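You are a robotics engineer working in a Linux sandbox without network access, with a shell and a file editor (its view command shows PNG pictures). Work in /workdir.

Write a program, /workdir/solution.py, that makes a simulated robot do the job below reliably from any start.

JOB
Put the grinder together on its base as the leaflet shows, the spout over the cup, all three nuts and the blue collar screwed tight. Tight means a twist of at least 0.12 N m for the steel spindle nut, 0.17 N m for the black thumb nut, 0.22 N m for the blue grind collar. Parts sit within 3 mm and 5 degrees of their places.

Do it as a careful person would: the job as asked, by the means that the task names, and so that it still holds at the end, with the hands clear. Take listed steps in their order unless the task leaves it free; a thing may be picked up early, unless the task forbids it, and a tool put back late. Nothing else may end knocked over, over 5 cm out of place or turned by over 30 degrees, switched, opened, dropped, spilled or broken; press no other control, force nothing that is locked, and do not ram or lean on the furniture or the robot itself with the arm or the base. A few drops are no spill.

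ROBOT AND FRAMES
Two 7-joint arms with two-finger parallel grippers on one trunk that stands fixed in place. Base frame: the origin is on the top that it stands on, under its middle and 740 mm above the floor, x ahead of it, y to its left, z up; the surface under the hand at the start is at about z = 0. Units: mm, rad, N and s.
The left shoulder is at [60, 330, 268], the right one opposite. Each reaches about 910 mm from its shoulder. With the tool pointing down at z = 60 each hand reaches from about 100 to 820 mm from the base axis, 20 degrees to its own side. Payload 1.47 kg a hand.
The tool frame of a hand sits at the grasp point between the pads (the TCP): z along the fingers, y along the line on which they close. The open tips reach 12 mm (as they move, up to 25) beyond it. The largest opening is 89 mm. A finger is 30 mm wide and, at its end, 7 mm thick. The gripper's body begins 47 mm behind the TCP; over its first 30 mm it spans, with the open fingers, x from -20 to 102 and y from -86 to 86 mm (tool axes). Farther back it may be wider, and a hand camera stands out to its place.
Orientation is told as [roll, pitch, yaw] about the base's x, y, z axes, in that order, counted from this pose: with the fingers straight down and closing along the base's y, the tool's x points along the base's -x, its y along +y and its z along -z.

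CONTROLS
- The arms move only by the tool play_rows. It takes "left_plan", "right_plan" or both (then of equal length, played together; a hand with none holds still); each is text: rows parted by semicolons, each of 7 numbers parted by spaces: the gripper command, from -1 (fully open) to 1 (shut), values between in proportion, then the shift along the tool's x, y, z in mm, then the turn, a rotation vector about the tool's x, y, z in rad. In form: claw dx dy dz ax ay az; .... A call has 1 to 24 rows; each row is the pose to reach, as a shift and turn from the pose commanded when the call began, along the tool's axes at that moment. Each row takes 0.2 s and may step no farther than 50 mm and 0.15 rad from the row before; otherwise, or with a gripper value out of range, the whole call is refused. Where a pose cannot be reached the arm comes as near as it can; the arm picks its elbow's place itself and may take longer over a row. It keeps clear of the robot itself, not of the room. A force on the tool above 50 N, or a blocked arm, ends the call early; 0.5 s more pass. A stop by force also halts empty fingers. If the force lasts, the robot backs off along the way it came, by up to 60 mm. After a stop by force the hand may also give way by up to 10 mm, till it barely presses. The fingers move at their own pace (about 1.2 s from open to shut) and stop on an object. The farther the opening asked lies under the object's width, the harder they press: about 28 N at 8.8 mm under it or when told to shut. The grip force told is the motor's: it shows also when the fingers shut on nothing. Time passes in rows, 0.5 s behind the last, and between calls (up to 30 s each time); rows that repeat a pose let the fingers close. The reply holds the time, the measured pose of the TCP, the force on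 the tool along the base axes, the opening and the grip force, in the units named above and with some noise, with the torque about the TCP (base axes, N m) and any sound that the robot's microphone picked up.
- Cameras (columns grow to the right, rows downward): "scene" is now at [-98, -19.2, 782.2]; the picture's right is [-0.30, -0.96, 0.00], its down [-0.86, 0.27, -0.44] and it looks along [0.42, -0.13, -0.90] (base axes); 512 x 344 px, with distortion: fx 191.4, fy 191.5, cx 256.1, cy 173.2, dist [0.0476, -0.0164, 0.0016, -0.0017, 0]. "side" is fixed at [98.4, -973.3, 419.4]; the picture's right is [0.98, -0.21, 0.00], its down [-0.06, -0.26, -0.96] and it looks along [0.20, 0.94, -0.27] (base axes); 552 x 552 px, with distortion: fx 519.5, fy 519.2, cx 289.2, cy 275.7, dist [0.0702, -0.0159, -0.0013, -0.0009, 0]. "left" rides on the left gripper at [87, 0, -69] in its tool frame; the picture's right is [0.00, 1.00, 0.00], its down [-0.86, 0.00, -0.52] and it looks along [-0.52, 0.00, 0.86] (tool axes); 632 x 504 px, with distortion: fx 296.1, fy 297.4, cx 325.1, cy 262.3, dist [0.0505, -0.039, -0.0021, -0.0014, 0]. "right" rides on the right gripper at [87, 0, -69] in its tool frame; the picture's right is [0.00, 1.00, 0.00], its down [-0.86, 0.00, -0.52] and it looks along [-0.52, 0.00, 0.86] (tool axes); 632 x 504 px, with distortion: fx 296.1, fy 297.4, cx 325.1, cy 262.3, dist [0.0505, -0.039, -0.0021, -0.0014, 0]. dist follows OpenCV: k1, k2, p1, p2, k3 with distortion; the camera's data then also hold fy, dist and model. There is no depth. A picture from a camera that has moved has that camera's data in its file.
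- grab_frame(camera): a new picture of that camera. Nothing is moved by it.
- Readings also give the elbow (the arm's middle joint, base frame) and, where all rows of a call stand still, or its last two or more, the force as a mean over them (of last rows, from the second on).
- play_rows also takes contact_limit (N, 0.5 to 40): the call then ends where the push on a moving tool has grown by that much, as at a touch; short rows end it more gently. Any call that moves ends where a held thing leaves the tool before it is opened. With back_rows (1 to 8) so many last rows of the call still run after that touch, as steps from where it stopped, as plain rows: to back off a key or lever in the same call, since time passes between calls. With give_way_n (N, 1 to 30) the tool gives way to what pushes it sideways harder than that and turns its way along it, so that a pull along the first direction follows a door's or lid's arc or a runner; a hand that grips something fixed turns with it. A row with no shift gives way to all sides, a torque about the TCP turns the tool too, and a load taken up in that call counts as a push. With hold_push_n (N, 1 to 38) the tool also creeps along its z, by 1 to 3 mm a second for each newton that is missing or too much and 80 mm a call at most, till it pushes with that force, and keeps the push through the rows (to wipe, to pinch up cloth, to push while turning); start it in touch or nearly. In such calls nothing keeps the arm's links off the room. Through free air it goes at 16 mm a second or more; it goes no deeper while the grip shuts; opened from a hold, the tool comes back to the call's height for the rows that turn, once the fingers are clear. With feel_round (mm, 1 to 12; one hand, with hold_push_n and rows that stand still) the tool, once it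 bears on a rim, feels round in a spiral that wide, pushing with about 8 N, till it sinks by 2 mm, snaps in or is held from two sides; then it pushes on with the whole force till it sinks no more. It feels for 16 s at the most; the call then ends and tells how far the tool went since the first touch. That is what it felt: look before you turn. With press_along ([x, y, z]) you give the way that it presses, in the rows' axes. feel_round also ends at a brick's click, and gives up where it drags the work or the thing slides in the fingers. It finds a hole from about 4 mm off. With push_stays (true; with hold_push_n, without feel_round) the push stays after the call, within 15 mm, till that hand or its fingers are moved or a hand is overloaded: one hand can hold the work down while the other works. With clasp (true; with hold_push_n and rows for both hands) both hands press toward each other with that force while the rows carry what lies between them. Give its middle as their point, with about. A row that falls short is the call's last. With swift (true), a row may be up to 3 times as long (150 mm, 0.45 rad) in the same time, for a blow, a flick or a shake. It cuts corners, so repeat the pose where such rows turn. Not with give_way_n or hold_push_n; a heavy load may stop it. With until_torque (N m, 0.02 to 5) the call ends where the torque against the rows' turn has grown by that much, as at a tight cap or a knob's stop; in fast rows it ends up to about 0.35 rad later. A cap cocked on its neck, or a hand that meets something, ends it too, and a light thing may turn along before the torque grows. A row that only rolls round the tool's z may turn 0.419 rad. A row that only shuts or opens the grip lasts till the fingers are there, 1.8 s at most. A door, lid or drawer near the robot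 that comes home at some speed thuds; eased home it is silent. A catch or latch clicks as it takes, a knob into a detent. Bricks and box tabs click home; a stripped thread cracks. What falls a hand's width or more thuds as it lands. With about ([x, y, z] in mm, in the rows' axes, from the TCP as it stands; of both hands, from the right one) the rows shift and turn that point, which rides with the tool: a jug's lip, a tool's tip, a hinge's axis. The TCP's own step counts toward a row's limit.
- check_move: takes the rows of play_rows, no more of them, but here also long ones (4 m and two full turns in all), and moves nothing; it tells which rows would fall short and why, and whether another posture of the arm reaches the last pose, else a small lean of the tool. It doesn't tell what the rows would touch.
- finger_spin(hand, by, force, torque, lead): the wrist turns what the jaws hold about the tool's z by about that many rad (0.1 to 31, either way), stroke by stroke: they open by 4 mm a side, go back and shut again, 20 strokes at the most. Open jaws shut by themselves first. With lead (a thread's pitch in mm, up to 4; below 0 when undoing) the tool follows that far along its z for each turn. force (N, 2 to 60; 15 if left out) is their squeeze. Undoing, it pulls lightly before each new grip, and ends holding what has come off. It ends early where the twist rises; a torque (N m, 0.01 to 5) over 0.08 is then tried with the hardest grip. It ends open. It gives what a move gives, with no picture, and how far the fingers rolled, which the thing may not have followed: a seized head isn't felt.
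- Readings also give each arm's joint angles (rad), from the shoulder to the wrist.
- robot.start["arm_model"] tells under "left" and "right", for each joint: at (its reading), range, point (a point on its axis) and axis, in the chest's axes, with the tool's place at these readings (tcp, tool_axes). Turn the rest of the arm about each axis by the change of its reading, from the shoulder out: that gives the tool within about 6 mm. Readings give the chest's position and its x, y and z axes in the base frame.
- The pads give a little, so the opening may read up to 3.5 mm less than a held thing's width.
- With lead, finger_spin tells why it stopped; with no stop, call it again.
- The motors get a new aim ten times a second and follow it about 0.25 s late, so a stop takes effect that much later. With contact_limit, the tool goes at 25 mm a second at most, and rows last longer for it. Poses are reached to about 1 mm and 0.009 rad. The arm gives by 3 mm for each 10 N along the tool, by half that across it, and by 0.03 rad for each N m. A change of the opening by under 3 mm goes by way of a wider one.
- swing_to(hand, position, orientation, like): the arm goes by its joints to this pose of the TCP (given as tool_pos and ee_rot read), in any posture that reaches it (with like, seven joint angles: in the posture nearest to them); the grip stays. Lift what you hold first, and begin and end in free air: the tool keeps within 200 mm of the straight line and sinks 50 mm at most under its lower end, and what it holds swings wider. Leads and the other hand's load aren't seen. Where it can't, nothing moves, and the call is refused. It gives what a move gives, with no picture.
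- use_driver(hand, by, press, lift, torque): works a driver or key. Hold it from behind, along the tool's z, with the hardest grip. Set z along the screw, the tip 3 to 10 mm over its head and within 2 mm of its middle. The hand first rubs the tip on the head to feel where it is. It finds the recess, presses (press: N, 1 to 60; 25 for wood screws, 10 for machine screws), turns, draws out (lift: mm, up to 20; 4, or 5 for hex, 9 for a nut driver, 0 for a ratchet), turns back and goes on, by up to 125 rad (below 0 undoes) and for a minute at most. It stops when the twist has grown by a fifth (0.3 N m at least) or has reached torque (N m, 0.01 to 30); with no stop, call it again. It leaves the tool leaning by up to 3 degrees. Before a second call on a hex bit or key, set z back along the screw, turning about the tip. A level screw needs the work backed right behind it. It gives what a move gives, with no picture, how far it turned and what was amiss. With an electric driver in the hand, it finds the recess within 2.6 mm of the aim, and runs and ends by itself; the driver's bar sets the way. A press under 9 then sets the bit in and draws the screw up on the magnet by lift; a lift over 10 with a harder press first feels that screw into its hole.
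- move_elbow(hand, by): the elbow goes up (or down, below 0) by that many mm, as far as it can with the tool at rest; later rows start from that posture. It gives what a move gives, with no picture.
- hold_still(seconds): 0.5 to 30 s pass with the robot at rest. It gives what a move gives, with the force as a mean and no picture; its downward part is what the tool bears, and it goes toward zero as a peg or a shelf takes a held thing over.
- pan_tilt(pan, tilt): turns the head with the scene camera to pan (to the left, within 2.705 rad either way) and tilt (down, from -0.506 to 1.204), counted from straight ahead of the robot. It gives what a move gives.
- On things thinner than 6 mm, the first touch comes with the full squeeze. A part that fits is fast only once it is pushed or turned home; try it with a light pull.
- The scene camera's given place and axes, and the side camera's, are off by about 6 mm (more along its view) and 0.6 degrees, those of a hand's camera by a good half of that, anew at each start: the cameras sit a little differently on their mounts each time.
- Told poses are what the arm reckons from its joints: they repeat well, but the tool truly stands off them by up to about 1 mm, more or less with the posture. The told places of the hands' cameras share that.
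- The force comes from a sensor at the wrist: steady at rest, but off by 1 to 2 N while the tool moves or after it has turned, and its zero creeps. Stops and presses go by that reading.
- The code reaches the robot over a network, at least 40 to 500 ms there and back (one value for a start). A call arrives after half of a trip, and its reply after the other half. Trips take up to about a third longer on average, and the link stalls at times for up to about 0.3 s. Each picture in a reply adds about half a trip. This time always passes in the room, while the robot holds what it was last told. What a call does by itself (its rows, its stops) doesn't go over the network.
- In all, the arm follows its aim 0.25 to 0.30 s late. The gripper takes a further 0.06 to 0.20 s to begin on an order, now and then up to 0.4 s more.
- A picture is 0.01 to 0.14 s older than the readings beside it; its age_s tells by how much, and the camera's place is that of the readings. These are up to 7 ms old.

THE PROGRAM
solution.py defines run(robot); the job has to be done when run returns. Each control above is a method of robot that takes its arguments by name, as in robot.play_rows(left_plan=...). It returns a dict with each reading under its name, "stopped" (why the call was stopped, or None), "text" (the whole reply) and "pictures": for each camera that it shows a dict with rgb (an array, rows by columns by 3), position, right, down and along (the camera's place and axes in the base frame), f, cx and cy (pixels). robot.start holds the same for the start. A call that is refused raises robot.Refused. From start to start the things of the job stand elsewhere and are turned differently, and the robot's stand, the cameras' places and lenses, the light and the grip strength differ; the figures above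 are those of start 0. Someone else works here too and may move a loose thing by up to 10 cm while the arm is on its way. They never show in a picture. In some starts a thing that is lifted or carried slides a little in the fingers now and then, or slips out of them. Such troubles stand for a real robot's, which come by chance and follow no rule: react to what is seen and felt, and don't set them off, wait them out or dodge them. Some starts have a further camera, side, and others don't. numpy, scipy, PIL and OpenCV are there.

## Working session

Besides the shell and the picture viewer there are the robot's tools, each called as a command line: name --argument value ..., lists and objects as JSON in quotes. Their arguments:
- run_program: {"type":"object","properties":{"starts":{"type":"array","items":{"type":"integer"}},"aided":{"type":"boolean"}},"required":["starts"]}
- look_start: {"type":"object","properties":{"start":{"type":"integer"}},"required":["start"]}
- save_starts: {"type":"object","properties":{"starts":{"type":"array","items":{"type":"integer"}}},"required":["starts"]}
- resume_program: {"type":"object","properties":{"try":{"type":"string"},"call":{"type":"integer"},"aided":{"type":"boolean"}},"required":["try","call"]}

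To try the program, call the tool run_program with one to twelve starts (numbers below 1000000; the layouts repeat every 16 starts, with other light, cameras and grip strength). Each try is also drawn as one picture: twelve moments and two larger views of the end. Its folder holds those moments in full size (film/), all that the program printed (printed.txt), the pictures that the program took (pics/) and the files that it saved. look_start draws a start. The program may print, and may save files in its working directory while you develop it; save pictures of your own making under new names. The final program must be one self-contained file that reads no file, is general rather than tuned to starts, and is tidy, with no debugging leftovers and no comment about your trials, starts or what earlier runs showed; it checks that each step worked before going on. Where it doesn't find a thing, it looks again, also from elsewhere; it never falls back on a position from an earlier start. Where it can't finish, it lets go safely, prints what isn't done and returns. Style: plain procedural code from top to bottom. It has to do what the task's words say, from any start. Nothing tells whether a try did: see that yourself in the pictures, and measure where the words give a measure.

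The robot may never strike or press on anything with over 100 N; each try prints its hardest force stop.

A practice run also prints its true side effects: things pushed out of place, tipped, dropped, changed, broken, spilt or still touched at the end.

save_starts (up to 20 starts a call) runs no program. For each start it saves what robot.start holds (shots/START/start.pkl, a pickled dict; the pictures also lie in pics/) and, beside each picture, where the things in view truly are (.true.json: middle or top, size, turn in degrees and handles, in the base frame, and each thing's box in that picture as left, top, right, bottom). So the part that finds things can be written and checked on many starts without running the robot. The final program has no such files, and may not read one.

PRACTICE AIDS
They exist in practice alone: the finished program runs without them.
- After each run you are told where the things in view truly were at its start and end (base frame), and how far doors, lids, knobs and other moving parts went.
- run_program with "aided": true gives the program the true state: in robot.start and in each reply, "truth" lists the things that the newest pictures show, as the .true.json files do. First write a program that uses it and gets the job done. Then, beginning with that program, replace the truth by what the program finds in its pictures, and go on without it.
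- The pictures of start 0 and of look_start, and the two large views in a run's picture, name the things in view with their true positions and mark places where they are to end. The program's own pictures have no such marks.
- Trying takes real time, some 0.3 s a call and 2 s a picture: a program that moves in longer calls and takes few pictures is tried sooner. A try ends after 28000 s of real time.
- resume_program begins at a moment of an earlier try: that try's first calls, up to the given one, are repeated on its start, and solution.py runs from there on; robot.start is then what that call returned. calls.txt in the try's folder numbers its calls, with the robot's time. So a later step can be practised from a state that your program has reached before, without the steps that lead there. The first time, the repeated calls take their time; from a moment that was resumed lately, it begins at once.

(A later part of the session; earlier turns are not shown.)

```bash
cd /workdir && cat src/5_job.py
```

```text
# ---------------------------------------------------------------- looking

def picture(hand, tag=''):
    """A hand camera's picture, its place tied to the TCP's reading so that both share the arm's errors."""
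    raw = command('grab_frame', camera=hand)['pictures'][hand]
    keep(tag, hand, raw)  # dev
    pic = develop(raw)
    pic['eye'] = reading(hand, 'tool_pos') - pic['axes'] @ TCP_IN_CAMERA
    return remount(pic, job['mount'][hand])


def look_stance(hand, xy, yaw, z, back=LOOK_BACK):
    """A stance, at least this high, from which the camera looks steeply down on a place."""
    place = xy - back * unit(yaw)
    place = SHOULDER[hand] + max(reach_to(hand, place), 225) * unit(bearing(hand, place))
    stance = np.array([*place, z, yaw, 0])
    return at_height(stance, max(z, headroom(hand, stance)))


def find_base_roughly():
    pic = develop(job['robot'].start['pictures']['scene'])
    for pan, tilt in ((0, 1.1), (0.6, 1.0), (-0.6, 1.0), (0, 0.7), (None, None)):
        score, pose = sight_base(pic, np.array([375, 0]), 600)
        note('scene base', score, pose)  # dev
        if score > 0.45:
            return pose
        if pan is not None:
            command('pan_tilt', pan=pan, tilt=tilt)
            pic = develop(command('grab_frame', camera='scene')['pictures']['scene'])
    raise RuntimeError('the base was not found')


def fit_base(pic, spans=(4, 3, 2, 1.5, 1.5)):
    """Update the base's pose from a picture. Returns whether its outline showed there.

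    A housing in the fingers hides one edge of the box, so the studs are used as well.
    """
    edges = studded_box_edges if job['load'] and job['load']['kind'] == 'housing' else box_edges
    pose, quality = fit([pic], edges, job['base'], [3, 3, 0, 0, 0, 0.03], spans)
    note('  base', (pose - job['base'])[[0, 1, 5]] * (1, 1, 57.3), round(quality, 2))  # dev
    if quality > 0.5:
        job['base'] = pose
    return quality > 0.5


def find_base(hand):
    """Look for the base from high above the place where it was last seen."""
    for aside in (0, 1.2, -1.2):
        xy = job['base'][:2]
        travel(hand, look_stance(hand, xy, bearing(hand, xy) + aside, HIGH))
        pic = picture(hand, 'findbase')
        score, pose = sight_base(pic, xy, 240)
        note('  sight base', score, pose)  # dev
        if score > 0.3:
            before = job['base']
            job['base'] = upright(pose, 0, before[5] + wrap(2 * (pose[5] - before[5])) / 2)
            if fit_base(pic, (8, 5, 3, 2, 2)) or score > 0.55:
                return
            job['base'] = before
    raise RuntimeError('the base is not to be seen')


def calibrate(hand):
    """Find how the camera sits on its mount from two pairs of opposite views of the bare base."""
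    pics = []
    for quarter, (back, z) in enumerate(2 * [(LOOK_BACK, 215), (10, 185)]):
        yaw = bearing(hand, job['base']) + (quarter - 1.5) * np.pi / 2
        travel(hand, np.array([*job['base'][:2] - back * unit(yaw), z, yaw, 0]))
        pics.append(picture(hand, 'cal'))
    slack = [5, 5, 0, 0, 0, 0.05, 3, 3, 3, 0.01, 0.01, 0.01]
    rough = [fit(pics, box_edges, np.r_[job['base'], shift, np.zeros(3)], slack, (20, 14, 10, 7, 5, 3))[0]
             for shift in (np.zeros(3), *4 * np.eye(3), *-4 * np.eye(3))]
    numbers, quality = best(fit(pics, bare_base_edges, start, slack, (4, 3, 2, 1.5, 1.5)) for start in rough)
    note('calibrated', hand, numbers * np.r_[1, 1, 1, 1, 1, 57.3, 1, 1, 1, 1e3, 1e3, 1e3], quality)  # dev
    if quality > 0.55:
        job['base'], job['mount'][hand] = numbers[:6], numbers[6:]
    return quality > 0.55


def trust(kind, xy):
    """What a sighting counts for at a place: less by the leaflet and where it came to nothing, none out of reach."""
    behind = behind_base(with_z(xy, 0))
    in_robot = clearance(with_z(xy, 0), robot_cylinders()) < -4
    if behind > 320 or xy[0] < -20 or in_robot or reach_to(nearer_hand(xy), xy) > 780:
        return 0
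    doubts = [share for name, place, share in job['misses'] if name == kind and np.linalg.norm(place - xy) < 15]
    return np.prod(doubts) * (0.7 if behind > 200 else 1)


def fallen_sightings(pic, kind, centre, reach):
    """What may be this part, fallen on the table or on the base, where nothing else is known to be in the picture."""
    known = [part_cylinders(name, pose) for name, pose in loose_parts()
             if name != kind and merit_of(pose) > 0.8 * sure_merit(name)]
    known = np.concatenate([*known, grinder_cylinders() - (0, 0, 3, 3), robot_cylinders()])

    def open_to_view(spot):
        ray = np.linspace(spot + (0, 0, 4), pic['eye'], 80)
        return behind_base(spot) < 203 and trust(kind, spot[:2]) > 0.3 and clearance(ray, known) > 3

    on_table = likely_spots(pic, kind, centre, reach, 0)
    on_base = likely_spots(pic, kind, job['base'][:2], 100, BOX_TOP)
    on_base = on_base[(abs(to_local(job['base'], on_base)[:, :2]) < BOX_HALF).all(-1)]
    spots = [*filter(open_to_view, on_table)][:3] + [*filter(open_to_view, on_base)][:1]
    sightings = [sight_fallen([pic], kind, spot, 4) for spot in spots]
    return [(merit, kind, pose) for (merit, _, pose), spot in zip(sightings, spots)
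            if open_to_view(with_z(middle(kind, pose)[:2], spot[2]))]


def remember(sightings):
    """Weigh new sightings by their places and keep those that still count. Returns these."""
    weighed = [(merit * trust(kind, middle(kind, pose)[:2]), kind, pose) for merit, kind, pose in sightings]
    kept = [(merit, kind, pose) for merit, kind, pose in weighed if merit > 0.55 * sure_merit(kind)]
    job['sightings'] += kept
    return kept


def take_stock(pic, centre, reach):
    """Add what a picture shows about a place to the sightings; older ones in plain view count for less."""
    fixed = np.concatenate([grinder_cylinders(), robot_cylinders()])

    def in_view(kind, pose):
        radius, z = RINGS[kind][0]
        rim = to_world(pose, with_z(radius * AROUND, z))
        ray = np.linspace(rim.mean(0), pic['eye'], 50)
        return (abs(pose[:2] - centre).max() < reach - radius and clearance(np.r_[ray, [pose[:3]]], fixed) > 0
                and in_frame(pic, project(pic, rim), True).all())

    job['sightings'] = [(merit * (0.8 if in_view(kind, pose) else 1), kind, pose)
                        for merit, kind, pose in job['sightings']]
    standing = sight_parts(pic, dict.fromkeys(job['loose']), centre, reach)
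    fresh = remember([(merit, kind, pose) for merit, kind, pose in standing if in_view(kind, pose)])
    for kind in job['fallen'].intersection(job['loose']):
        fresh += remember(fallen_sightings(pic, kind, centre, reach))
    return fresh


def merit_of(pose):
    return next(merit for merit, _, sighted in job['sightings'] if sighted is pose)


def sure_merit(kind):
    """A sighting this good is no chance likeness. The clear hopper never shows well."""
    return 0.24 if kind == 'hopper' else 0.4


def forget(xy, within):
    job['sightings'] = [(merit, kind, pose) for merit, kind, pose in job['sightings'] if apart(kind, pose, xy) > within]


def look_round(hand, stance):
    job['opening'][hand] = OPEN
    travel(hand, stance)
    pic = picture(hand, 'survey')
    take_stock(pic, pic['eye'][:2] + 0.4 * pic['eye'][2] * pic['axes'][:2, 2], 440)


def views(hand, listed):
    """The listed survey views, drawn in or left out where they would come near the leaflet or the wall."""
    stances = []
    for inward, reach, tilt in listed:
        while reach > 250 and behind_base(high_stance(hand, inward, reach + CAMERA_OUT)[:3]) > 270:
            reach -= 20
        if clear_of_wall(hand, inward, reach):
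            stances.append(high_stance(hand, inward, reach, tilt))
    return stances


def look_over(xy):
    """Take stock of the table round a place from high above it."""
    hand = nearer_hand(xy)
    tilt = 0.3 * (reach_to(hand, xy) > 400)
    inward = min(INWARD[hand] * bearing(hand, xy), FARTHEST_IN)
    take_turn(hand)
    for stance in views(hand, [(inward, np.clip(reach_to(hand, xy) + 20 - 250 * tilt, 250, 560), tilt)]):
        look_round(hand, stance)


def places_of(kind, share=0.0):
    """The poses of the loose parts of a kind that were seen with this share of a sure merit."""
    return [pose for name, pose in loose_parts() if name == kind and merit_of(pose) > share * sure_merit(kind)]


def search(kind, near):
    """Look for a part from one view after another, the nearest to a place first, till it is fairly seen."""
    for hand in sorted(SHOULDER, key=lambda hand: reach_to(hand, near)):
        for stance in sorted(views(hand, SURVEY + MORE_VIEWS), key=lambda view: np.linalg.norm(view[:2] - near)):
            if places_of(kind, 0.8):
                return
            take_turn(hand)
            look_round(hand, stance)


def whereabouts(kind, near):
    """Where a loose part is believed to be. One that is not seen standing anywhere may have fallen."""
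    for _ in range(2):
        if kind in job['fallen'] or not places_of(kind):
            search(kind, near)
        if places_of(kind):
            return min(places_of(kind, 0.7) or places_of(kind), key=lambda pose: apart(kind, pose, near))
        job['fallen'].add(kind)
    raise RuntimeError(f'the {kind} was not found')


# ---------------------------------------------------------------- picking up

def hold_on(kind, pose, yaw):
    """The width of a part where a hand with this bearing takes it, and the place for the fingers' lowest point."""
    if not toppled(pose):
        return GRIP[kind][0], pose[:3] + (0, 0, GRIP[kind][1])
    across = unit(yaw + np.pi / 2)
    sides = hull(kind, pose)[:, :2] @ across
    band = to_world(pose, (0, 0, np.mean([z for r, z in OUTLINE[kind] if r == radius_of(kind)])))
    band[:2] += across * ((sides.min() + sides.max()) / 2 - band[:2] @ across)
    width = 2 * radius_of(kind) if kind == 'housing' else np.ptp(sides)
    return width, with_z(band[:2], max(band[2] - 9, lowest(kind, pose) + 2))


def opening_for(kind, pose, yaw=0.0):
    """Close by an arm's foot the fingers have to open wide, to pass on either side of it."""
    return OPEN if reach_to(nearer_hand(pose), pose) < 112 else min(hold_on(kind, pose, yaw)[0] + 16, OPEN)


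def grip_stance(kind, pose, yaw, tilt):
    """The stance that puts the pads on a part.

    A hand that tilts takes it near the fingertips' lower corner, and the sweeper's thin rim by the very corner.
    """
    width, place = hold_on(kind, pose, yaw)
    side = np.sign(tilt) or int(toppled(pose))
    short = 1.5 if kind == 'sweeper' and tilt else 6
    stance = np.array([*place[:2] - short * side * np.cos(2 * tilt) * unit(yaw), place[2] - abs(side), yaw, tilt])
    stance[:3] -= tool_axes(stance) @ (-15 * side, 0, tip_length(width))
    return stance


def clear_of_foot(hand, kind, grip):
    """A grip drawn out till the shut fingers miss the arm's foot, and lowered to make up for it."""
    drawn = out_to(hand, grip, NEAREST_GRIP)
    spare = max(hand_points(grip, GRIP[kind][0])[:, 2].min() - 1, 0)
    return at_height(drawn, grip[2] - min(np.linalg.norm(drawn - grip) * abs(np.tan(grip[4])), spare))


def bite(kind, pose, grip):
    """How much of a part's height, over its middle, lies between the pads."""
    top = with_z(middle(kind, pose)[:2], hull(kind, pose)[:, 2].max())
    return (tip_length(GRIP[kind][0]) - (top - grip[:3]) @ tool_axes(grip)[:, 2]) / np.cos(grip[4])


def within_tilts(tilt):
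    return np.clip(tilt, min(TILTS), max(TILTS))


def level_tilt(kind, pose, grip):
    """The tilt to which the hand has to go from this grip to stand the part upright. Held by its ends, it cannot."""
    axis = axes_of(pose)[:, 2]
    if abs(axis[:2] @ unit(grip[3] + np.pi / 2)) > 0.1:
        return None
    lean = np.arctan2(axis[:2] @ unit(grip[3]) + 1e-6, axis[2])
    if kind in TURNED_OVER_BY_HALVES and abs(lean) > 2.6:
        lean = lean % (2 * np.pi) - RESTING_LEAN[kind]
    return grip[4] + (lean % np.pi if kind in EITHER_WAY_UP and lean < -1 else lean)


def grips_for(hand, kind, pose):
    """Grips on a part, the best first. Room counts, and a plumb hand, though near its own foot it has to tilt."""
    xy = middle(kind, pose)[:2]
    around, out = obstacles(xy), bearing(hand, xy)
    around = around[around[:, 3] > lowest(kind, pose) + 2]
    liked = pose[5] if kind == 'housing' else out + 0.5 * wrap(job['base'][5] - out)
    rolls = np.arange(-3, 3.01, 0.2)
    if abs(np.sin(pose[4])) > 0.1:
        rolls = wrap(pose[5] - out + np.pi / 2 * np.arange(0, 4, 1 + (kind == 'housing'))).clip(-3.04, 3.04)
    tipping = np.arctan2(2 * max(r for r, z in OUTLINE[kind] if z == 0), height_of(kind))
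    rights_itself = 0 if kind in TURNED_OVER_BY_HALVES else tipping / 2
    floor, options = max(lowest(kind, pose) - 1, 0), []
    for tilt in TILTS:
        for roll in rolls:
            grip = clear_of_foot(hand, kind, grip_stance(kind, pose, out + roll, tilt))
            points = hand_points(grip, opening_for(kind, pose, grip[3]))
            level, room = level_tilt(kind, pose, grip), clearance(points, around)
            free = room > -7 and points[:, 2].min() > floor and not near_wall(points)
            if free and wrist_reach(hand, grip) > NEAREST_WRIST:
                merit = min(room, 14) + 8 * min(room, 0) - 2 * abs(wrap(out + roll - liked))
                if reach_to(hand, grip) < NEAREST_GRIP + 5:
                    merit -= 40 * abs(np.sin(roll)) + 10 * max(4 - bite(kind, pose, grip), 0)
                merit += 0.2 * np.clip((points[:, 2] - leaflet_height(points)).min(), -50, 30)
                merit -= 12 * abs(tilt) + 8 * (tilt != 0)
                merit -= 55 if level is None else 55 * max(abs(level - within_tilts(level)) - rights_itself, 0)
                merit -= sum(8 + 20 * (abs(wrap(failed[3] - grip[3])) < 0.5) for failed in job['failed_grips']
                             if failed[4] == tilt and np.linalg.norm((failed - grip)[:2]) < 40)
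                options.append((merit, grip))
    return ranked(options)


def close_look(hand, kind, pose, yaws, back):
    """A picture from over a part, at the first bearing that has room, and higher where the arm cannot come in."""
    xy, top = middle(kind, pose)[:2], hull(kind, pose)[:, 2].max()
    for yaw in [*yaws, *bearing(hand, xy) + np.array([0, 0.7, -0.7, 1.4, -1.4])]:
        stance = look_stance(hand, xy, yaw, top + 85, back)
        points = hand_points(stance, OPEN)
        if clearance(points, robot_cylinders()) > 10 and not near_wall(points):
            break
    aside = np.linalg.norm(stance[:2] + CAMERA_OUT * unit(stance[3]) - xy) + radius_of(kind)
    stance[2] = max(stance[2], top + 1.5 * aside - 60)
    travel(hand, stance)
    if tidy_elbow(hand):
        travel(hand, stance)
    return picture(hand, 'close ' + kind)


def examine(hand, kind, pose, pic):
    """How a fallen part lies, from a picture of it and two more of its ends, or None if it is not that part."""
    place = middle(kind, pose)
< truncated lines 316-404 >
...   if likeness.max() < 0.13:
        return False
    load['foot'] = load['gripped'] + slide * load['down']
    return height_of(load['kind']) - GRIP[load['kind']][1] - slide > 2.5


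def holding():
    return -8 < reading(job['load']['hand'], 'finger_gap') - job['load']['width'] < 5


def grasp(hand, kind, pose, grip):
    """Come down on a part and shut the fingers. Returns whether it is in them."""
    width = hold_on(kind, pose, grip[3])[0]
    job['opening'][hand] = opening = opening_for(kind, pose, grip[3])
    depth = tip_length(width) - ((hull(kind, pose) - grip[:3]) @ tool_axes(grip)[:, 2]).min()
    descend(hand, drawn_back(grip, depth + 10))
    for _ in range(2):
        if 2.5 < np.linalg.norm((stance_now(hand) - grip)[:3]) < depth + 20:
            lower(hand, grip)
    slack = [2, 2, 0, 0, 0, 0.05 * (kind == 'housing' or toppled(pose))]
    seen, quality = fit_part([picture(hand, 'low ' + kind)], kind, pose, slack, (6, 4, 2, 2))
    position, axes = tool_now(hand)
    note('  low', (pose[:3] - position) @ axes, 'dz', round(position[2] - grip[2], 1), 'shift', (seen - pose)[:3] @ axes, round(quality, 2))  # dev
    there = quality > 0.6 * sure_merit(kind) and np.linalg.norm((seen - pose)[:2]) < 4
    if position[2] > grip[2] + 2 + 3 * toppled(pose) or not (there or toppled(pose)):
        return False
    set_fingers(hand, 0)
    gap = reading(hand, 'finger_gap')
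    if (toppled(pose) or grip[4]) and gap > 3:
        width = gap + 2
    if not -8 < gap - width < 5:
        note('  gap', gap)  # dev
        set_fingers(hand, opening)
        job['misses'].append((kind, middle(kind, pose)[:2], 0.85))
        return False
    pic = picture(hand, 'shut ' + kind)
    position, axes = tool_now(hand)
    foot = (pose[:3] - position) @ axes * (1, toppled(pose), 1)
    seen, quality = fit_part([pic], kind, np.r_[position + axes @ foot, pose[3:]], slack, (4, 3, 2, 1.5))
    note('  shut', reading(hand, 'finger_gap'), foot, 'shift', (seen[:3] - position) @ axes - foot, round((seen[5] - pose[5]) * 57.3, 1), round(quality, 2))  # dev
    shift = (seen[:3] - position) @ axes - foot
    foot[0] += shift[0] * (1.6 < abs(shift[0]) < 4)
    pixels = project(pic, to_world(seen, skin(kind, to_local(seen, pic['eye']))) - SLIDES[:, None, None] * (0, 0, 1))
    job['load'] = dict(hand=hand, kind=kind, width=width, taken=pose, level=level_tilt(kind, pose, grip),
                       foot=foot, gripped=foot, shape=(hull(kind, pose) - pose[:3]) @ axes, down=-axes[2],
                       turned=seen[5] - stance_now(hand)[3], pixels=np.float32(pixels),
                       pattern=pattern(pic, pixels[SLIDES == 0])[0])
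    forget(middle(kind, pose)[:2], radius_of(kind) + 10)
    job['loose'].remove(kind)
    return True


def release():
    width = job['load']['width']
    set_fingers(job['load']['hand'], min(width + (5 if width < 15 else 12), OPEN))


def let_go():
    release()
    job['load'] = None


def free_places(hand, tilt):
    """Stances at this tilt that stand the part in the fingers on a free piece of the table, the best first."""
    now, around, options = stance_now(hand), obstacles(), []
    rolled = wrap(now[3] - bearing(hand, now))
    for spot in to_world(job['base'], with_z(grid((-50, 0), 400, 30), 0)).reshape(-1, 3):
        if -230 < behind_base(spot) < 130 and spot[0] > 100 and reach_to(hand, spot) < 520:
            for roll in (0, -1.2, 1.2, -2, 2, -2.9, 2.9) if tilt else (0,):
                stance = load_stance(spot[:2], 0, bearing(hand, spot) + roll, tilt)
                if reach_to(nearer_hand(spot), spot) > 260 and 230 < wrist_reach(hand, stance) < 600:
                    points = np.concatenate([hand_points(stance, job['load']['width'] + 12), load_points(stance)])
                    lift = np.array([0, 0, -points[:, 2].min()])
                    room = min(clearance(points + lift, around), clearance(load_points(stance), around) - 15,
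                               (points[:, 2] + lift[2] - leaflet_height(points)).min())
                    effort = 0.03 * np.linalg.norm(spot[:2] - now[:2]) + 2 * abs(roll - rolled)
                    options.append((min(room, 18) - effort, at_height(stance, stance[2] + lift[2])))
    return ranked(options)


def set_down():
    """Stand the part in the fingers on the table, as nearly upright as the hand can turn it."""
    hand = job['load']['hand']
    stances = free_places(hand, within_tilts(job['load']['level'] or 0))
    for _ in range(3):
        stance = first_in_reach(hand, stances)
        if stance is None or not holding():
            break
        travel(hand, at_height(stance, headroom(hand, stance)))
        for _ in range(2):
            if holding() and stance_now(hand)[2] > stance[2] + 2:
                lower(hand, at_height(stance, stance[2] - 1))
        note('  set down', stance, stance_now(hand) - stance, reading(hand, 'finger_gap'))  # dev
        if stance_now(hand)[2] < stance[2] + 15:
            break
        stances = [other for other in stances if np.linalg.norm((other - stance)[:2]) > 70]
    give_up_load()


def give_up_load():
    """Open the fingers and count the part as loose again. One that has left them is looked for along its way."""
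    kind, taken, held = job['load']['kind'], job['load']['taken'], holding()
    xy = load_points(stance_now(job['load']['hand'])).mean(0)[:2]
    let_go()
    job['loose'].append(kind)
    if toppled(taken) or not held:
        job['fallen'].add(kind)
    if held:
        job['sightings'].append((1.0, kind, upright(xy, 0, taken[5])))
    else:
        note('  LOST', kind, 'between', taken[:2], xy)  # dev
        job['sightings'] = [(merit, name, pose) for merit, name, pose in job['sightings']
                            if name != kind or (kind == 'thumb nut' and merit > sure_merit(kind))]
        for share in (0.2, 0.8):
            look_over(taken[:2] + share * (xy - taken[:2]))


def pick_up(kind):
    for _ in range(10):
        hand, pose, grip = approach(kind)
        if not grasp(hand, kind, pose, grip):
            job['failed_grips'].append(grip)
            continue
        job['failed_grips'].clear()
        if grip[4] == 0 and not toppled(pose):
            return hand
        set_down()
    raise RuntimeError(f'the {kind} could not be picked up')


# ---------------------------------------------------------------- fitting on

def seat_xy(seat):
    return to_world(job['base'], (*seat, 0))[:2]


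def work_yaw(kind):
    """The camera points to the back of the base, but away from the box where the cup goes in."""
    return job['base'][5] + np.pi * (kind == 'cup')


def look_at_base(hand, kind, seat, tag):
    """A picture from above a seat in which the base has been measured, or None if the load was lost on the way."""
    for _ in range(3):
        stance = look_stance(hand, seat_xy(seat), work_yaw(kind), 215)
        if job['load'] and kind != 'cup':
            stance[:2] = seat_xy(seat)
            stance[2] = max(215, headroom(hand, stance))
        travel(hand, stance)
        if job['load'] and not holding():
            return None
        pic = picture(hand, tag + kind)
        if fit_base(pic):
            return pic
        find_base(hand)
    raise RuntimeError('the base cannot be measured')


def fitted_offset(pic, kind, seat, z):
    """How far a picture shows a fitted part from its seat, and how clearly."""
    expected = upright(seat_xy(seat), z, job['base'][5])
    pose, quality = fit_part([pic], kind, expected, [1.5, 1.5, 0, 0, 0, 0.03 * (kind == 'housing')], (4, 3, 2, 1.5))
    return pose[:2] - expected[:2], quality


def insert(hand, xy, yaw, entry, rest):
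    """Lower the held part onto its seat, feeling for the way in if it catches. Returns whether it rests there."""
    kind = job['load']['kind']
    travel(hand, load_stance(xy, entry + 6, yaw))
    if not (holding() and follow_slide(picture(hand, 'above ' + kind))):
        return False
    for _ in range(3):
        if np.linalg.norm(load_pose()[:2] - xy) > 0.3:
            follow(hand, [load_stance(xy, entry + 3, yaw)])
    note('  above', load_pose()[:2] - xy, wrap(stance_now(hand)[3] - yaw) * 57.3)  # dev
    for attempt in range(4):
        if attempt == 2:
            stay(hand, hold_push_n=8, feel_round=4)
            xy = load_pose()[:2]
        else:
            lower(hand, load_stance(xy, rest - 1.5, yaw), 4 + attempt)
        note('  insert', attempt, load_pose()[:3] - (*xy, rest), reading(hand, 'force'))  # dev
        if load_pose()[2] > rest + 2 and holding():
            follow_slide(picture(hand, 'caught ' + kind))
        if load_pose()[2] < rest + 2 or not holding():
            return holding()
    return False


def regain(hand, xy, rest):
    """Feel for a part that has left the fingers right over its seat. Returns whether it is held again there."""
    if np.linalg.norm(load_pose()[:2] - xy) > 6:
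        return False
    job['load']['foot'] = job['load']['gripped']
    release()
    stance = load_stance(xy, rest, stance_now(hand)[3])
    follow(hand, [at_height(stance, stance_now(hand)[2])])
    lower(hand, stance)
    set_fingers(hand, 0)
    note('  regain', load_pose()[:3] - (*xy, rest), reading(hand, 'finger_gap'))  # dev
    return load_pose()[2] < rest + 2 and holding()


def twist_borne(hand, kind, enough):
    """Turn a nut on in small steps with the hardest grip. Returns the highest twist felt, stopping at enough."""
    zero, twist = reading(hand, 'torque')[2], 0.0
    set_fingers(hand, 0)
    felt = []  # dev
    for _ in range(24):
        play(hand, 2 * [(0, 0, 0, 0, 0, 0.004 + 18 / GRIP[kind][0] ** 2)])
        twist = max(twist, reading(hand, 'torque')[2] - zero)
        felt.append(round(reading(hand, 'torque')[2] - zero, 2))  # dev
        if twist >= enough:
            break
    set_fingers(hand, GRIP[kind][0] + 10)
    note('  twist', felt, 'zero', zero, reading(hand, 'torque')[2])  # dev
    return twist


def screw_home(hand, kind):
    pitch, home, wanted = THREAD[kind]
    start, rolled = load_pose(), 0.0
    needed = 2 * np.pi * (start[2] - home) / pitch
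    for _ in range(8):
        reply = command('finger_spin', hand=hand, by=float(np.clip(needed + 8 - rolled, 6, 31)), force=20,
                        torque=1.4 * wanted, lead=pitch)
        rolled += abs(reply.get('fingers rolled', 0))
        job['opening'][hand] = GRIP[kind][0] + 10
        note('  spin', reply.get('fingers rolled'), reply.get('strokes'), 'foot', load_pose()[:3] - start[:3], 'left', needed - rolled, stance_now(hand)[4], reading(hand, 'joint angles'))  # dev
        if 'nothing' in (reply['stopped'] or ''):
            raise RuntimeError(f'the {kind} has not taken its thread')
        roll = -INWARD[hand] * reading(hand, 'joint angles')[6]
        follow(hand, [load_stance(start[:2], np.interp(rolled, (0, needed), (start[2], home)),
                                  stance_now(hand)[3] + max(-1.8 - roll, 0))])
        if reply['stopped']:
            twist = twist_borne(hand, kind, 1.2 * wanted)
            if twist >= 1.2 * wanted:
                print(f'the {kind} bears a twist of {twist:.2f} N m')
                return
        if rolled > needed + 25:
            break
    raise RuntimeError(f'the {kind} does not come tight')


def aim_at(pic, seat, host):
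    """The place of a seat. One inside a fitted part lies where the picture shows that part."""
    if not host:
        return seat_xy(seat)
    offset, quality = fitted_offset(pic, *next(part for part in job['fitted'] if part[0] == host))
    note('  host', offset, round(quality, 2))  # dev
    return seat_xy(seat) + 0.8 * offset * (quality > 0.6 * sure_merit(host))


def bring_to_seat(kind, seat, entry, rest, host):
    """Fetch a part and lower it onto its seat. Returns the hand that still holds it there."""
    for _ in range(8):
        hand = job['load']['hand'] if job['load'] else pick_up(kind)
        pic = look_at_base(hand, kind, (0, 0), 'over ')
        if pic is None:
            seated = False
        elif follow_slide(pic):
            yaw = job['base'][5] - job['load']['turned'] if kind == 'housing' else work_yaw(kind)
            seated = insert(hand, aim_at(pic, seat, host), yaw, entry, rest)
        else:
            note('  SLID')  # dev
            set_down()
            continue
        if seated or not holding() and regain(hand, seat_xy(seat), rest):
            return hand
        if not holding():
            give_up_load()
    raise RuntimeError(f'the {kind} does not go onto its seat')


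def fit_on(kind, seat, entry, rest, host):
    note('STEP', kind)  # dev
    hand = bring_to_seat(kind, seat, entry, rest, host)
    try:
        if kind in THREAD:
            screw_home(hand, kind)
            rest = THREAD[kind][1]
    finally:
        let_go()
        job['fitted'].append((kind, seat, rest))
    offset, quality = fitted_offset(look_at_base(hand, kind, seat, 'placed '), kind, seat, rest)
    note('  placed', offset, round(quality, 2))  # dev
    if np.linalg.norm(offset) > 3 or quality < 0.5 * sure_merit(kind):
        raise RuntimeError(f'the {kind} is not seen on its seat')


# ---------------------------------------------------------------- the job

def get_ready():
    """Find the base, calibrate both hand cameras on it and survey the table."""
    job['base'] = find_base_roughly()
    if not swing('left', parking('left')):
        park('left')
    swing('right', high_stance('right', bearing('right', job['base']), 320))
    for hand in ('right', 'left'):
        take_turn(hand)
        for _ in range(3):
            find_base(hand)
            if calibrate(hand):
                break
        else:
            raise RuntimeError(f'the {hand} camera cannot be calibrated')
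        for stance in views(hand, SURVEY):
            look_round(hand, stance)
    note('stock', [(kind, pose[:2].round().tolist(), round(next(m for m, k, p in job['sightings'] if p is pose), 2)) for kind, pose in loose_parts()])  # dev


def withdraw():
    if job['load']:
        set_down()
    for hand in sorted(SHOULDER, key=lambda hand: np.linalg.norm(stance_now(hand)[:2] - job['base'][:2])):
        park(hand)


def run(robot):
    job.update(robot=robot, readings=robot.start, base=None, load=None, loose=[step[0] for step in STEPS],
               fitted=[], fallen=set(), sightings=[], misses=[], failed_grips=[],
               opening=dict.fromkeys(SHOULDER, OPEN), mount={hand: np.zeros(6) for hand in SHOULDER})
    done = 0
    try:
        get_ready()
        for step in STEPS[:LAST]:
            fit_on(*step)
            done += 1
        print('the grinder is put together')
    except (RuntimeError, robot.Refused) as trouble:
        print(f'stopped: {trouble}; not done:', ', '.join(step[0] for step in STEPS[done:]))
    try:
        if job['base'] is not None:
            withdraw()
    except (RuntimeError, robot.Refused) as trouble:
        print('the hands could not be withdrawn:', trouble)
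```

```bash
cd /workdir && sed -n 312,408p src/5_job.py
```

```text
def examine(hand, kind, pose, pic):
    """How a fallen part lies, from a picture of it and two more of its ends, or None if it is not that part."""
    place = middle(kind, pose)
    for _ in range(2):
        yaw = pose[5] if on_its_side(pose) else bearing(hand, place) + np.pi / 2
        pics = [pic] + [close_look(hand, kind, pose, yaw + end + np.array([0, 0.6, -0.6]), 0) for end in (0, np.pi)]
        merit, _, pose = sight_fallen(pics, kind, with_z(place[:2], BOX_TOP * (place[2] > BOX_TOP)), 8)
        note('  examined', round(merit, 2), middle(kind, pose), 'lean', round(pose[4] * 57.3), 'lowest', round(lowest(kind, pose), 1))  # dev
        if merit < 0.7 * sure_merit(kind) or not on_its_side(pose) or abs(np.sin(pose[5] - yaw)) < 0.5:
            break
    if 'truth' in job: note('    truth', [(t['centre'], t['tilt']) for t in job['truth'] if t['name'].startswith(NAME[kind])])  # dev
    rivals = [merit_of(other) for name, other in loose_parts() if name != kind and apart(name, other, place[:2]) < 12]
    if merit < max([0.95 * sure_merit(kind), *rivals]) or lowest(kind, pose) < -5:
        return None
    if kind == 'cup' and on_its_side(pose):
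        pose = dark_end_as_mouth(pics, pose)
    forget(place[:2], 20)
    pose[2] -= lowest(kind, pose) * (lowest(kind, pose) < 2)
    job['sightings'].append((max(merit, sure_merit(kind) + 0.1), kind, pose))
    return pose


def recognise(kind, fresh, near):
    """Where a close look shows a standing part, or None. The clear best match there outweighs all older sightings."""
    there = [(0, None, None)] + [sighting for sighting in fresh if apart(*sighting[1:], near) < 20]
    merit, name, pose = max(there, key=lambda sighting: sighting[0])
    if name == kind and merit > sure_merit(kind):
        job['sightings'].append((1.0, kind, pose))
    seen = [pose for pose in places_of(kind, 0.7) if any(pose is sighting[2] for sighting in fresh)]
    return min(seen, key=lambda pose: apart(kind, pose, near), default=None)


def approach(kind):
    """Bring a hand over a loose part and see it from close by. Returns the hand, the part's pose and a grip."""
    near = job['base'][:2]
    for _ in range(20):
        pose = whereabouts(kind, near)
        near = middle(kind, pose)[:2]
        hand = nearer_hand(near)
        take_turn(hand)
        job['opening'][hand] = OPEN if kind in job['fallen'] else opening_for(kind, pose)
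        pic = close_look(hand, kind, pose, [grip[3] for grip in grips_for(hand, kind, pose) if grip[4] == 0], LOOK_BACK)
        forget(near, 20)
        fresh = take_stock(pic, near, 150)
        note('  close', near, [(round(m, 2), k, (middle(k, p)[:2] - near).round(1).tolist(), round(p[2]), round(p[4] * 57.3)) for m, k, p in sorted(fresh, key=lambda s: -s[0]) if np.linalg.norm(p[:2] - near) < 30 or k == kind][:4])  # dev
        if kind in job['fallen']:
            seen = [(place, merit) for merit, name, place in fresh if name == kind and apart(kind, place, near) < 60]
            pose = examine(hand, kind, best([(pose, 0), *seen])[0], pic)
        else:
            pose = recognise(kind, fresh, near)
            if pose is not None and apart(kind, pose, near) > 8:
                near = middle(kind, pose)[:2]
                continue
        grip = None if pose is None else first_in_reach(hand, grips_for(hand, kind, pose))
        if grip is not None:
            note('  grip', kind, hand, 'r', round(reach_to(hand, pose)), 'roll', round(wrap(grip[3] - bearing(hand, pose)), 1), 'tilt', grip[4], 'room', round(clearance(hand_points(grip, opening_for(kind, pose, grip[3])), obstacles(middle(kind, pose)[:2]))))  # dev
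            return hand, pose, grip
        job['misses'].append((kind, near, 0.6))
        forget(near, 20)
        look_over(near)
    raise RuntimeError(f'the {kind} could not be made out or reached')


def load_pose():
    """Where the part in the fingers is, by the arm's readings."""
    load = job['load']
    position, axes = tool_now(load['hand'])
    foot = position + axes @ load['foot']
    return upright(foot, foot[2], stance_now(load['hand'])[3] + load['turned'])


def load_stance(xy, z, yaw, tilt=0.0):
    """The stance that puts the foot of the part in the fingers at this place."""
    stance = np.array([*xy, z, yaw, tilt])
    stance[:3] -= tool_axes(stance) @ job['load']['foot']
    return stance


def pattern(pic, pixels):
    """The fine run of the edges at each set of pixels, as unit vectors that can be compared."""
    field = edge_field(pic['image'], pic['grain'])
    values = sample(dict(image=field - cv2.GaussianBlur(field, (0, 0), 5)), pixels).reshape(len(pixels), -1)
    return values / np.linalg.norm(values, axis=1, keepdims=True)


def follow_slide(pic):
    """Measure how far the held part has slid since it was gripped. Returns whether it is still held well."""
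    load = job['load']
    likeness = pattern(pic, load['pixels']) @ load['pattern']
    slide = SLIDES[likeness.argmax()]
    note('  slid', slide, round(likeness.max(), 2), 'next', round(likeness[abs(SLIDES - slide) > 2].max(), 2), reading(load['hand'], 'finger_gap'))  # dev
    if likeness.max() < 0.13:
        return False
    load['foot'] = load['gripped'] + slide * load['down']
    return height_of(load['kind']) - GRIP[load['kind']][1] - slide > 2.5
```

```bash
cd /workdir && cat src/1_head.py src/3_find.py
```

```text
"""Put the grinder together on its base, in the leaflet's order.

The head camera finds the base and the hand cameras find the parts. Each part
is measured from above, gripped, measured again in the fingers, lowered onto
its seat under a force guard and then checked by its height and by a picture.
Lengths are in mm, angles in rad, forces in N, twists in N m.
"""
import cv2
import numpy as np
from scipy.ndimage import maximum_filter, minimum_filter, uniform_filter1d
from scipy.spatial.transform import Rotation

cv2.setNumThreads(1)

# Half of each part's cross-section as (radius, height) corners.
OUTLINE = {
    'cup': [(0, 0), (26, 0), (26, 58), (23.4, 58), (23.4, 3), (0, 3)],
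    'bush': [(4.6, 0), (10, 0), (10, 8), (4.6, 8)],
    'sweeper': [(4.6, 0), (23, 0), (23, 3), (10, 3), (10, 10), (4.6, 10)],
    'cone': [(4.6, 0), (15.5, 0), (9.5, 18), (4.6, 18)],
    'worm': [(4.6, 0), (10, 0), (10, 12), (4.6, 12)],
    'spindle nut': [(3.2, 0), (7.2, 0), (7.2, 3), (10.2, 3), (10.2, 13), (3.2, 13)],
    'housing': [(24.8, 0), (29, 0), (29, 56), (25.2, 56)],
    'thumb nut': [(3.2, 0), (8.7, 0), (8.7, 3), (11.8, 3), (11.8, 15), (3.2, 15)],
    'ring': [(17, 0), (24, 0), (24, 30), (28.5, 30), (28.5, 38), (17.5, 38), (13.7, 18)],
    'collar': [(30, 0), (33.6, 0), (33.6, 18), (27, 18), (27, 32), (21.5, 32), (21.5, 14), (30, 14)],
    'seal': [(17.8, 0), (21, 0), (21, 8), (24.5, 8), (24.5, 16), (17.8, 16)],
    'hopper': [(14.5, 0), (17, 0), (17, 12), (22, 12), (29, 30), (29, 68),
               (26.8, 68), (26.8, 34), (22, 34), (14.5, 14)],
    'guard': [(0, 0), (7, 0), (7, 24), (0, 24), (0, 0), (20.5, 0), (25, 0), (25, 4), (20.5, 4), (20.5, 0)],
    'lid': [(0, 0), (26, 0), (26, 7), (29, 7), (29, 11), (9, 11), (9, 25), (0, 25)],
    'spindle': [(0, 84.7), (3.9, 84.7), (3.9, 129.7), (3.1, 129.7), (3.1, 141.7), (0, 141.7)],
    'stud': [(0, 78.7), (3.1, 78.7), (3.1, 97), (0, 97)],
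}
# The rings (radius, height) that show best from above; the colour is read just inside the first.
RINGS = {
    'cup': [(26, 58), (23.4, 58)],
    'bush': [(10, 8), (4.6, 8)],
    'sweeper': [(10, 10), (4.6, 10), (23, 3)],
    'cone': [(9.5, 18), (4.6, 18), (15, 1)],
    'worm': [(10, 12), (4.6, 12)],
    'spindle nut': [(10.2, 13), (3.2, 13)],
    'housing': [(29, 56), (25.2, 56)],
    'thumb nut': [(11.8, 15), (3.2, 15)],
    'ring': [(28.5, 38), (17.5, 38), (13.7, 18)],
    'collar': [(27, 32), (21.5, 32), (33.6, 18)],
    'seal': [(24.5, 16), (17.8, 16)],
    'hopper': [(28, 68), (28, 32), (22, 34), (22, 12), (16, 13)],
    'guard': [(25, 4), (20.5, 4), (7, 24)],
    'lid': [(29, 11)],
}
# Colour against the table as logarithms: brightness, redness, blueness, and the spread of the brightness.
TINT = {
    'cup': (-0.5, 0.44, -0.37, 0.3),
    'bush': (-0.3, 0.22, -1.0, 0.45),
    'sweeper': (0.18, 0.01, 0.0, 0.15),
    'cone': (0.05, -0.02, 0.05, 0.35),
    'worm': (-0.3, -0.57, -0.36, 0.3),
    'spindle nut': (0.0, -0.02, 0.04, 0.3),
    'housing': (0.08, -0.03, 0.05, 0.25),
    'thumb nut': (-0.96, -0.01, 0.04, 0.25),
    'ring': (-0.65, -0.04, 0.07, 0.2),
    'collar': (-0.5, -0.39, 0.46, 0.3),
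    'seal': (-1.0, 0.94, -0.03, 0.3),
    'hopper': (-0.07, 0.02, -0.02, 0.15),
    'guard': (-0.12, 0.21, -1.0, 0.3),
    'lid': (-1.12, 0.0, 0.03, 0.25),
}
# The spindle nut looks like the middle of these parts, so they get the benefit of the doubt.
FAVOURED = {'sweeper': 1.25, 'cone': 1.04}
EITHER_WAY_UP = ('bush', 'worm')
# The lean at which a part comes to rest on its side, where that is not a quarter turn.
RESTING_LEAN = {'sweeper': 2.65, 'cone': 1.89, 'ring': 1.42, 'collar': 1.99, 'hopper': 1.2, 'guard': 2.3, 'lid': 2.53}
# Parts that fall back when let go half turned over.
TURNED_OVER_BY_HALVES = ('collar', 'cone')
BOX_HALF = np.array([49.5, 84.6])
BOX_TOP = 78.7
BOX_ROUND = 7.7
STUD_OFFSET = 66.0
CUP_OFFSET = 83.0

# Where the fingers take each part: its width there, and the fingertips' height over its foot.
GRIP = {
    'cup': (52, 38), 'bush': (20, 2), 'sweeper': (46, 0.8), 'cone': (31, 1.5), 'worm': (21, 2.5),
    'spindle nut': (21, 4), 'housing': (59, 34), 'thumb nut': (24, 8), 'ring': (57, 31),
    'collar': (54, 21), 'seal': (49, 9.5), 'hopper': (58, 48), 'guard': (14, 17), 'lid': (18, 13),
}
# The leaflet's steps: the part, its seat on the base (toward the back, to the left), the height of its foot
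# where it enters and where it rests, and the part that it enters where that is not the base.
STEPS = [
    ('cup', (-CUP_OFFSET, 0), 14, 9, None),
    ('bush', (0, 0), 143, 84, None),
    ('sweeper', (0, 0), 143, 92, None),
    ('cone', (0, 0), 143, 102, None),
    ('worm', (0, 0), 143, 120, None),
    ('spindle nut', (0, 0), 143, 138.6, None),
    ('housing', (0, 0), 146, 78, None),
    ('thumb nut', (0, STUD_OFFSET), 98, 92.3, None),
    ('thumb nut', (0, -STUD_OFFSET), 98, 92.3, None),
    ('ring', (0, 0), 146, 104, 'housing'),
    ('collar', (0, 0), 146, 134.5, 'ring'),
    ('seal', (0, 0), 160, 152, 'collar'),
    ('hopper', (0, 0), 168, 156, 'seal'),
    ('guard', (0, 0), 224, 190, 'hopper'),
    ('lid', (0, 0), 224, 217, 'hopper'),
]
# Pitch, the height of the foot once screwed home, and the twist asked for.
THREAD = {'spindle nut': (1, 132.3, 0.12), 'thumb nut': (1, 85.3, 0.17), 'collar': (2, 128, 0.22)}

SHOULDER = {'left': np.array([60.0, 330.0]), 'right': np.array([60.0, -330.0])}
INWARD = {'left': -1, 'right': 1}
OPEN = 88.8
HIGH = 330.0
NEAREST = 160.0
NEAREST_GRIP = 89.5
NEAREST_WRIST = 212.0
FARTHEST_IN = 1.3
HAND_LENGTH = 280.0
CAMERA_OUT = 87.0
TCP_IN_CAMERA = np.array([0, 38.8, 104.0])
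LOOK_BACK = 57.0
TILTS = (-0.6, -0.45, -0.3, -0.15, 0, 0.3, 0.5, 0.7, 0.9, 1.1, 1.3)
SLIDES = np.arange(-8, 88) / 4
# Survey views: the bearing from the shoulder (inward counts up), the reach and the tool's tilt.
SURVEY = [(1.25, 280, 0), (0.45, 470, 0.3), (0.2, 280, 0), (-0.8, 280, 0)]
MORE_VIEWS = [(1.45, 230, 0), (0.85, 430, 0.3), (0.7, 250, 0), (-0.25, 470, 0.3), (-0.3, 250, 0), (-1.4, 250, 0)]

job = {}


# ---------------------------------------------------------------- finding

def sight_base(pic, centre, reach):
    """The likeliest place of the navy box, with the black tray in front of it, and how well it shows."""
    cells = grid(centre, reach, 3.0)
    framed = in_frame(pic, project(pic, with_z(cells, BOX_TOP)))
    near = np.linalg.norm(cells - centre, axis=-1) < 300
    table = np.percentile(plan_view(pic, cells, 0)[framed & near], 65, axis=0)
    navy = framed
    for z in (15, BOX_TOP):
        colour = plan_view(pic, cells, z) / table
        blueness = (colour[..., 2] - colour[..., 0]) / (colour.sum(-1) + 0.3)
        navy = np.minimum(navy, np.clip(blueness / 0.07, 0, 1) * (colour[..., 1] < 0.75))
    window = grid((0, 0), 120, 3.0)
    best = (-1,)
    for yaw in np.arange(0, np.pi, 0.04):
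        outside = (abs(window @ unit(yaw + np.array([0, np.pi / 2])).T) - BOX_HALF).max(-1)
        inside, border = outside < 0, (outside > 0) & (outside < 18)
        score = cv2.filter2D(np.float32(navy), -1, np.float32(inside / inside.sum() - border / border.sum()))
        score *= cells[..., 0] > 130
        best = max(best, (score.max(), yaw, *cells.reshape(-1, 2)[score.argmax()]))
    score, yaw, *xy = best
    tray = with_z(grid((-CUP_OFFSET - 8, 0), 20, 5.0), 10)
    return score, min((upright(xy, 0, yaw - half) for half in (0, np.pi)),
                      key=lambda pose: np.median(sample(pic, project(pic, to_world(pose, tray)))))


def ring_evidence(pic, cells, kinds):
    """For each kind, how well the picture's edges form its rings about each cell of a grid."""
    cell = cells[0, 1, 0] - cells[0, 0, 0]
    framed = in_frame(pic, project(pic, with_z(cells, 0)), True)
    field = cv2.split(edge_field(plan_view(pic, cells, 0), pic['grain']) * framed[..., None])
    nadir = (pic['eye'][:2] - cells[0, 0]) / cell
    evidence = {}
    for kind in kinds:
        evidence[kind] = 0
        for radius, z in RINGS[kind]:
            swell = pic['eye'][2] / (pic['eye'][2] - z)
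            x, y = np.moveaxis(grid((0, 0), radius * swell + 2 * cell, cell), -1, 0)
            band = np.exp(-((np.hypot(x, y) - radius * swell) / (0.7 * cell)) ** 2)
            twice = 2 * np.arctan2(y, x)
            kernels = np.float32([np.cos(twice), np.sin(twice)] * band / band.sum())
            score = sum(cv2.filter2D(part, -1, kernel, borderType=cv2.BORDER_CONSTANT)
                        for part, kernel in zip(field, kernels))
            score = cv2.warpAffine(score, np.c_[swell * np.eye(2), (1 - swell) * nadir], score.shape[::-1],
                                   flags=cv2.INTER_LINEAR | cv2.WARP_INVERSE_MAP)
            evidence[kind] += score / len(RINGS[kind])
    return evidence


def colour_match(kind, colours, table, spread):
    """How like the part's each colour is. From afar a part is paler, being blended with the table."""
    brightness, *hue, own_spread = TINT[kind]
    red, green, blue = np.moveaxis(np.log((colours.clip(0) + 8) / (table + 8)), -1, 0)
    seen = np.stack([red - green, blue - green], -1)
    hues = hue * np.clip(seen @ hue / np.dot(hue, hue), 0.65, 1.2)[..., None]
    off_hue = np.linalg.norm(seen - hues, axis=-1) / (0.06 + 0.18 * np.linalg.norm(hues, axis=-1))
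    return np.exp(-0.25 * (((green - brightness) / (own_spread + spread)) ** 2 + off_hue ** 2))


def warmth(colours):
    """How much more red than blue each colour has, as a logarithm."""
    return np.log((colours[..., 0].clip(0) + 8) / (colours[..., 2].clip(0) + 8))


def table_colour(pic, xy, beyond):
    rings = np.concatenate([(beyond + gap) * AROUND for gap in (15, 30, 45)])
    colours = sample(pic, project(pic, with_z(xy + rings, 0)))
    return np.median(colours[np.argsort(colours.min(-1))[len(colours) // 2:-len(colours) // 6]], 0)


def top_match(pic, kind, xy):
    """The match in colour of a part that stands upright on the table. The table shows through all of the hopper."""
    radius, z = RINGS[kind][0]
    table = table_colour(pic, xy, radius_of(kind))
    top = sample(pic, project(pic, with_z(xy + (radius - 2) * AROUND, z)))
    match = colour_match(kind, np.median(top, 0), table, 0)
    if kind == 'hopper':
        body = np.array([with_z(xy + share * r * AROUND, z) for r, z in RINGS[kind] for share in (0.5, 0.9)])
        match *= min(colour_match(kind, sample(pic, project(pic, body)), table, 0.1).mean() / 0.93, 1) ** 2
    return match


def skin_match(pic, kind, pose):
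    """The match in colour of a part in any pose, some of whose sides are in the shade."""
    colours = sample(pic, project(pic, to_world(pose, skin(kind, to_local(pose, pic['eye'])))))
    table = table_colour(pic, middle(kind, pose)[:2], radius_of(kind) + pose[2])
    match = np.percentile(colour_match(kind, colours, table, 0.2), 70)
    if kind == 'hopper':
        match *= np.clip((np.median(warmth(colours)) - warmth(table)) / 0.03, 0.65, 1.4)
    return match


def housing_yaw(pic, xy):
    """The turn that puts the dark spout and the two wing holes where the picture shows them."""
    def brightness(points, z):
        return np.log(sample(pic, project(pic, with_z(xy + points, z)))[..., 1].clip(0) + 8)

    yaws = np.arange(0, 2 * np.pi, 0.03)
    spout = np.array([-along * unit(yaws) + across * unit(yaws + np.pi / 2)
                      for along in (45, 55, 65) for across in (-6, 0, 6)])
    score = -brightness(spout, 22).mean(0)
    for side in (-1, 1):
        holes = side * STUD_OFFSET * unit(yaws + np.pi / 2)
        score += 0.5 * (brightness(holes + 8 * AROUND[::6, None], 6).min(0) - brightness(holes[None], 6)[0]).clip(0)
    return wrap(yaws[score.argmax()])


def sight_parts(pic, kinds, centre, reach):
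    """Everything about the centre that may be a part of these kinds, as (merit, kind, pose)."""
    cells = grid(centre, reach, max(1.0, pic['eye'][2] / 280))
    sightings = []
    for kind, evidence in ring_evidence(pic, cells, kinds).items():
        peaks = (evidence == maximum_filter(evidence, 15)) & (evidence > 0.2)
        for strength, xy in sorted(zip(evidence[peaks], cells[peaks]), key=lambda peak: -peak[0])[:15]:
            match = top_match(pic, kind, xy)
            if strength * match < 0.15:
                continue
            winged = kind == 'housing'
            pose, quality = fit_part([pic], kind, upright(xy, 0, housing_yaw(pic, xy) if winged else 0),
                                     [2, 2, 0, 0, 0, 0.05 * winged])
            sightings.append((np.sqrt(strength * quality) * match, kind, pose))
    return sightings


def likely_spots(pic, kind, centre, reach, floor):
    """The places about the centre where the part's colour and bent edges crowd together, the likeliest first.

    The clear hopper shows by the warm tinge that it gives to the plain table.
    """
    def blurred(cue, share=0.6):
        return cv2.GaussianBlur(np.float32(cue), (0, 0), share * radius_of(kind))

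    cells, z = grid(centre, reach, 1.5), floor + height_of(kind) / 2
    framed = in_frame(pic, project(pic, with_z(cells, z)), True)
    view, table = plan_view(pic, cells, z), np.percentile(pic['image'], 65, axis=(0, 1))
    match = colour_match(kind, cv2.GaussianBlur(view, (0, 0), 1), table, 0.2) * framed
    if kind == 'hopper':
        plain = minimum_filter(match, 7) > 0.6
        tinge = warmth(view) - blurred(warmth(view) * plain, 1.2) / (blurred(plain, 1.2) + 1e-3)
        score = blurred(tinge.clip(-0.08, 0.08) * plain, 0.4) * 2
    else:
        field = edge_field(view, 0.1 * table.mean()) * framed[..., None]
        score = blurred(np.linalg.norm(field, axis=-1)) - 0.7 * np.linalg.norm(blurred(field), axis=-1)
        score *= blurred(match)
    peaks = (score == maximum_filter(score, 9)) & (score > 0.01)
    return with_z(cells[peaks][np.argsort(-score[peaks])], floor)


def outline_scores(pic, field, kind, pose, shifts):
    """How well the edges of a picture run along a part's, for each shift of its pose."""
    curves, seen = part_edges(kind, to_local(pose, pic['eye']))
    points = to_world(pose, curves)
    along = np.gradient(project(pic, points), axis=1)[seen][::3]
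    waves = -unit(2 * heading(along.T)) * np.linalg.norm(along, axis=1, keepdims=True)
    found = sample(dict(image=field), project(pic, points[seen][::3] + shifts[:, None]))
    return found.reshape(len(shifts), -1) @ waves.ravel() / np.linalg.norm(waves, axis=1).sum()


def sight_fallen(pics, kind, place, steps):
    """The best match near a place for a part that may lie any way up, tried in so many steps: (merit, kind, pose)."""
    def best_shift(pose, shifts):
        scores = np.mean([outline_scores(*view, kind, pose, shifts) for view in zip(pics, fields)], 0)
        return pose + np.r_[shifts[scores.argmax()], 0, 0, 0], scores.max()

    shading = 0 if kind == 'hopper' else 7
    fields = [cv2.GaussianBlur(edge_field(pic['image'], max(pic['grain'], shading)), (0, 0),
                               0.6 * pic['lens'][0, 0] / np.linalg.norm(pic['eye'] - place)) for pic in pics]
    shifts = with_z(grid((0, 0), 0.6 * radius_of(kind) + 5, 1.5), 0).reshape(-1, 3)
    leans, lying = np.linspace(0, np.pi, steps + 1), RESTING_LEAN.get(kind, np.pi / 2)
    leans[abs(leans - lying).argmin()] = lying
    sightings = []
    for lean in leans[:steps // 2 + 1 if kind in EITHER_WAY_UP else None]:
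        aslant = np.sin(lean) > 0.1
        turns = aslant or kind == 'housing'
        yaws = np.linspace(0, 2 * np.pi, 5 * steps if turns else 1, endpoint=False)
        poses, scores = zip(*(best_shift(resting(kind, place, lean, yaw), shifts) for yaw in yaws))
        peaks = scores == maximum_filter(scores, 3, mode='wrap')
        for pose in np.array(poses)[peaks if abs(lean - lying) < 0.45 else [np.argmax(scores)]]:
            slack = [2, 2, 3 * (len(pics) > 1), 0, 0.15 * aslant, 0.1 * turns]
            pose, quality = fit_part(pics, kind, pose, slack, (6, 4, 3, 2, 1.5))
            pose[4] *= toppled(pose)
            if kind == 'housing' and not toppled(pose):
                pose[5] += np.pi * (np.cos(housing_yaw(pics[0], pose[:2]) - pose[5]) < 0)
            merit = np.cbrt(best_shift(pose, np.zeros((1, 3)))[1] * quality ** 2) * skin_match(pics[0], kind, pose)
            sightings.append((merit * (1 - 0.1 * aslant), kind, pose))
    return max(sightings, key=lambda sighting: sighting[0])


def dark_end_as_mouth(pics, pose):
    """The pose of a cup on its side, whose outline is alike both ways round: its mouth is the end that shows darker."""
    ends = to_world(pose, [(0, 0, 0), (0, 0, height_of('cup'))])
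    foot, mouth = np.min([sample(pic, project(pic, ends)).sum(-1) for pic in pics], 0)
    return pose if mouth < foot else np.r_[ends[1], 0, np.pi - pose[4], pose[5] + np.pi]
```

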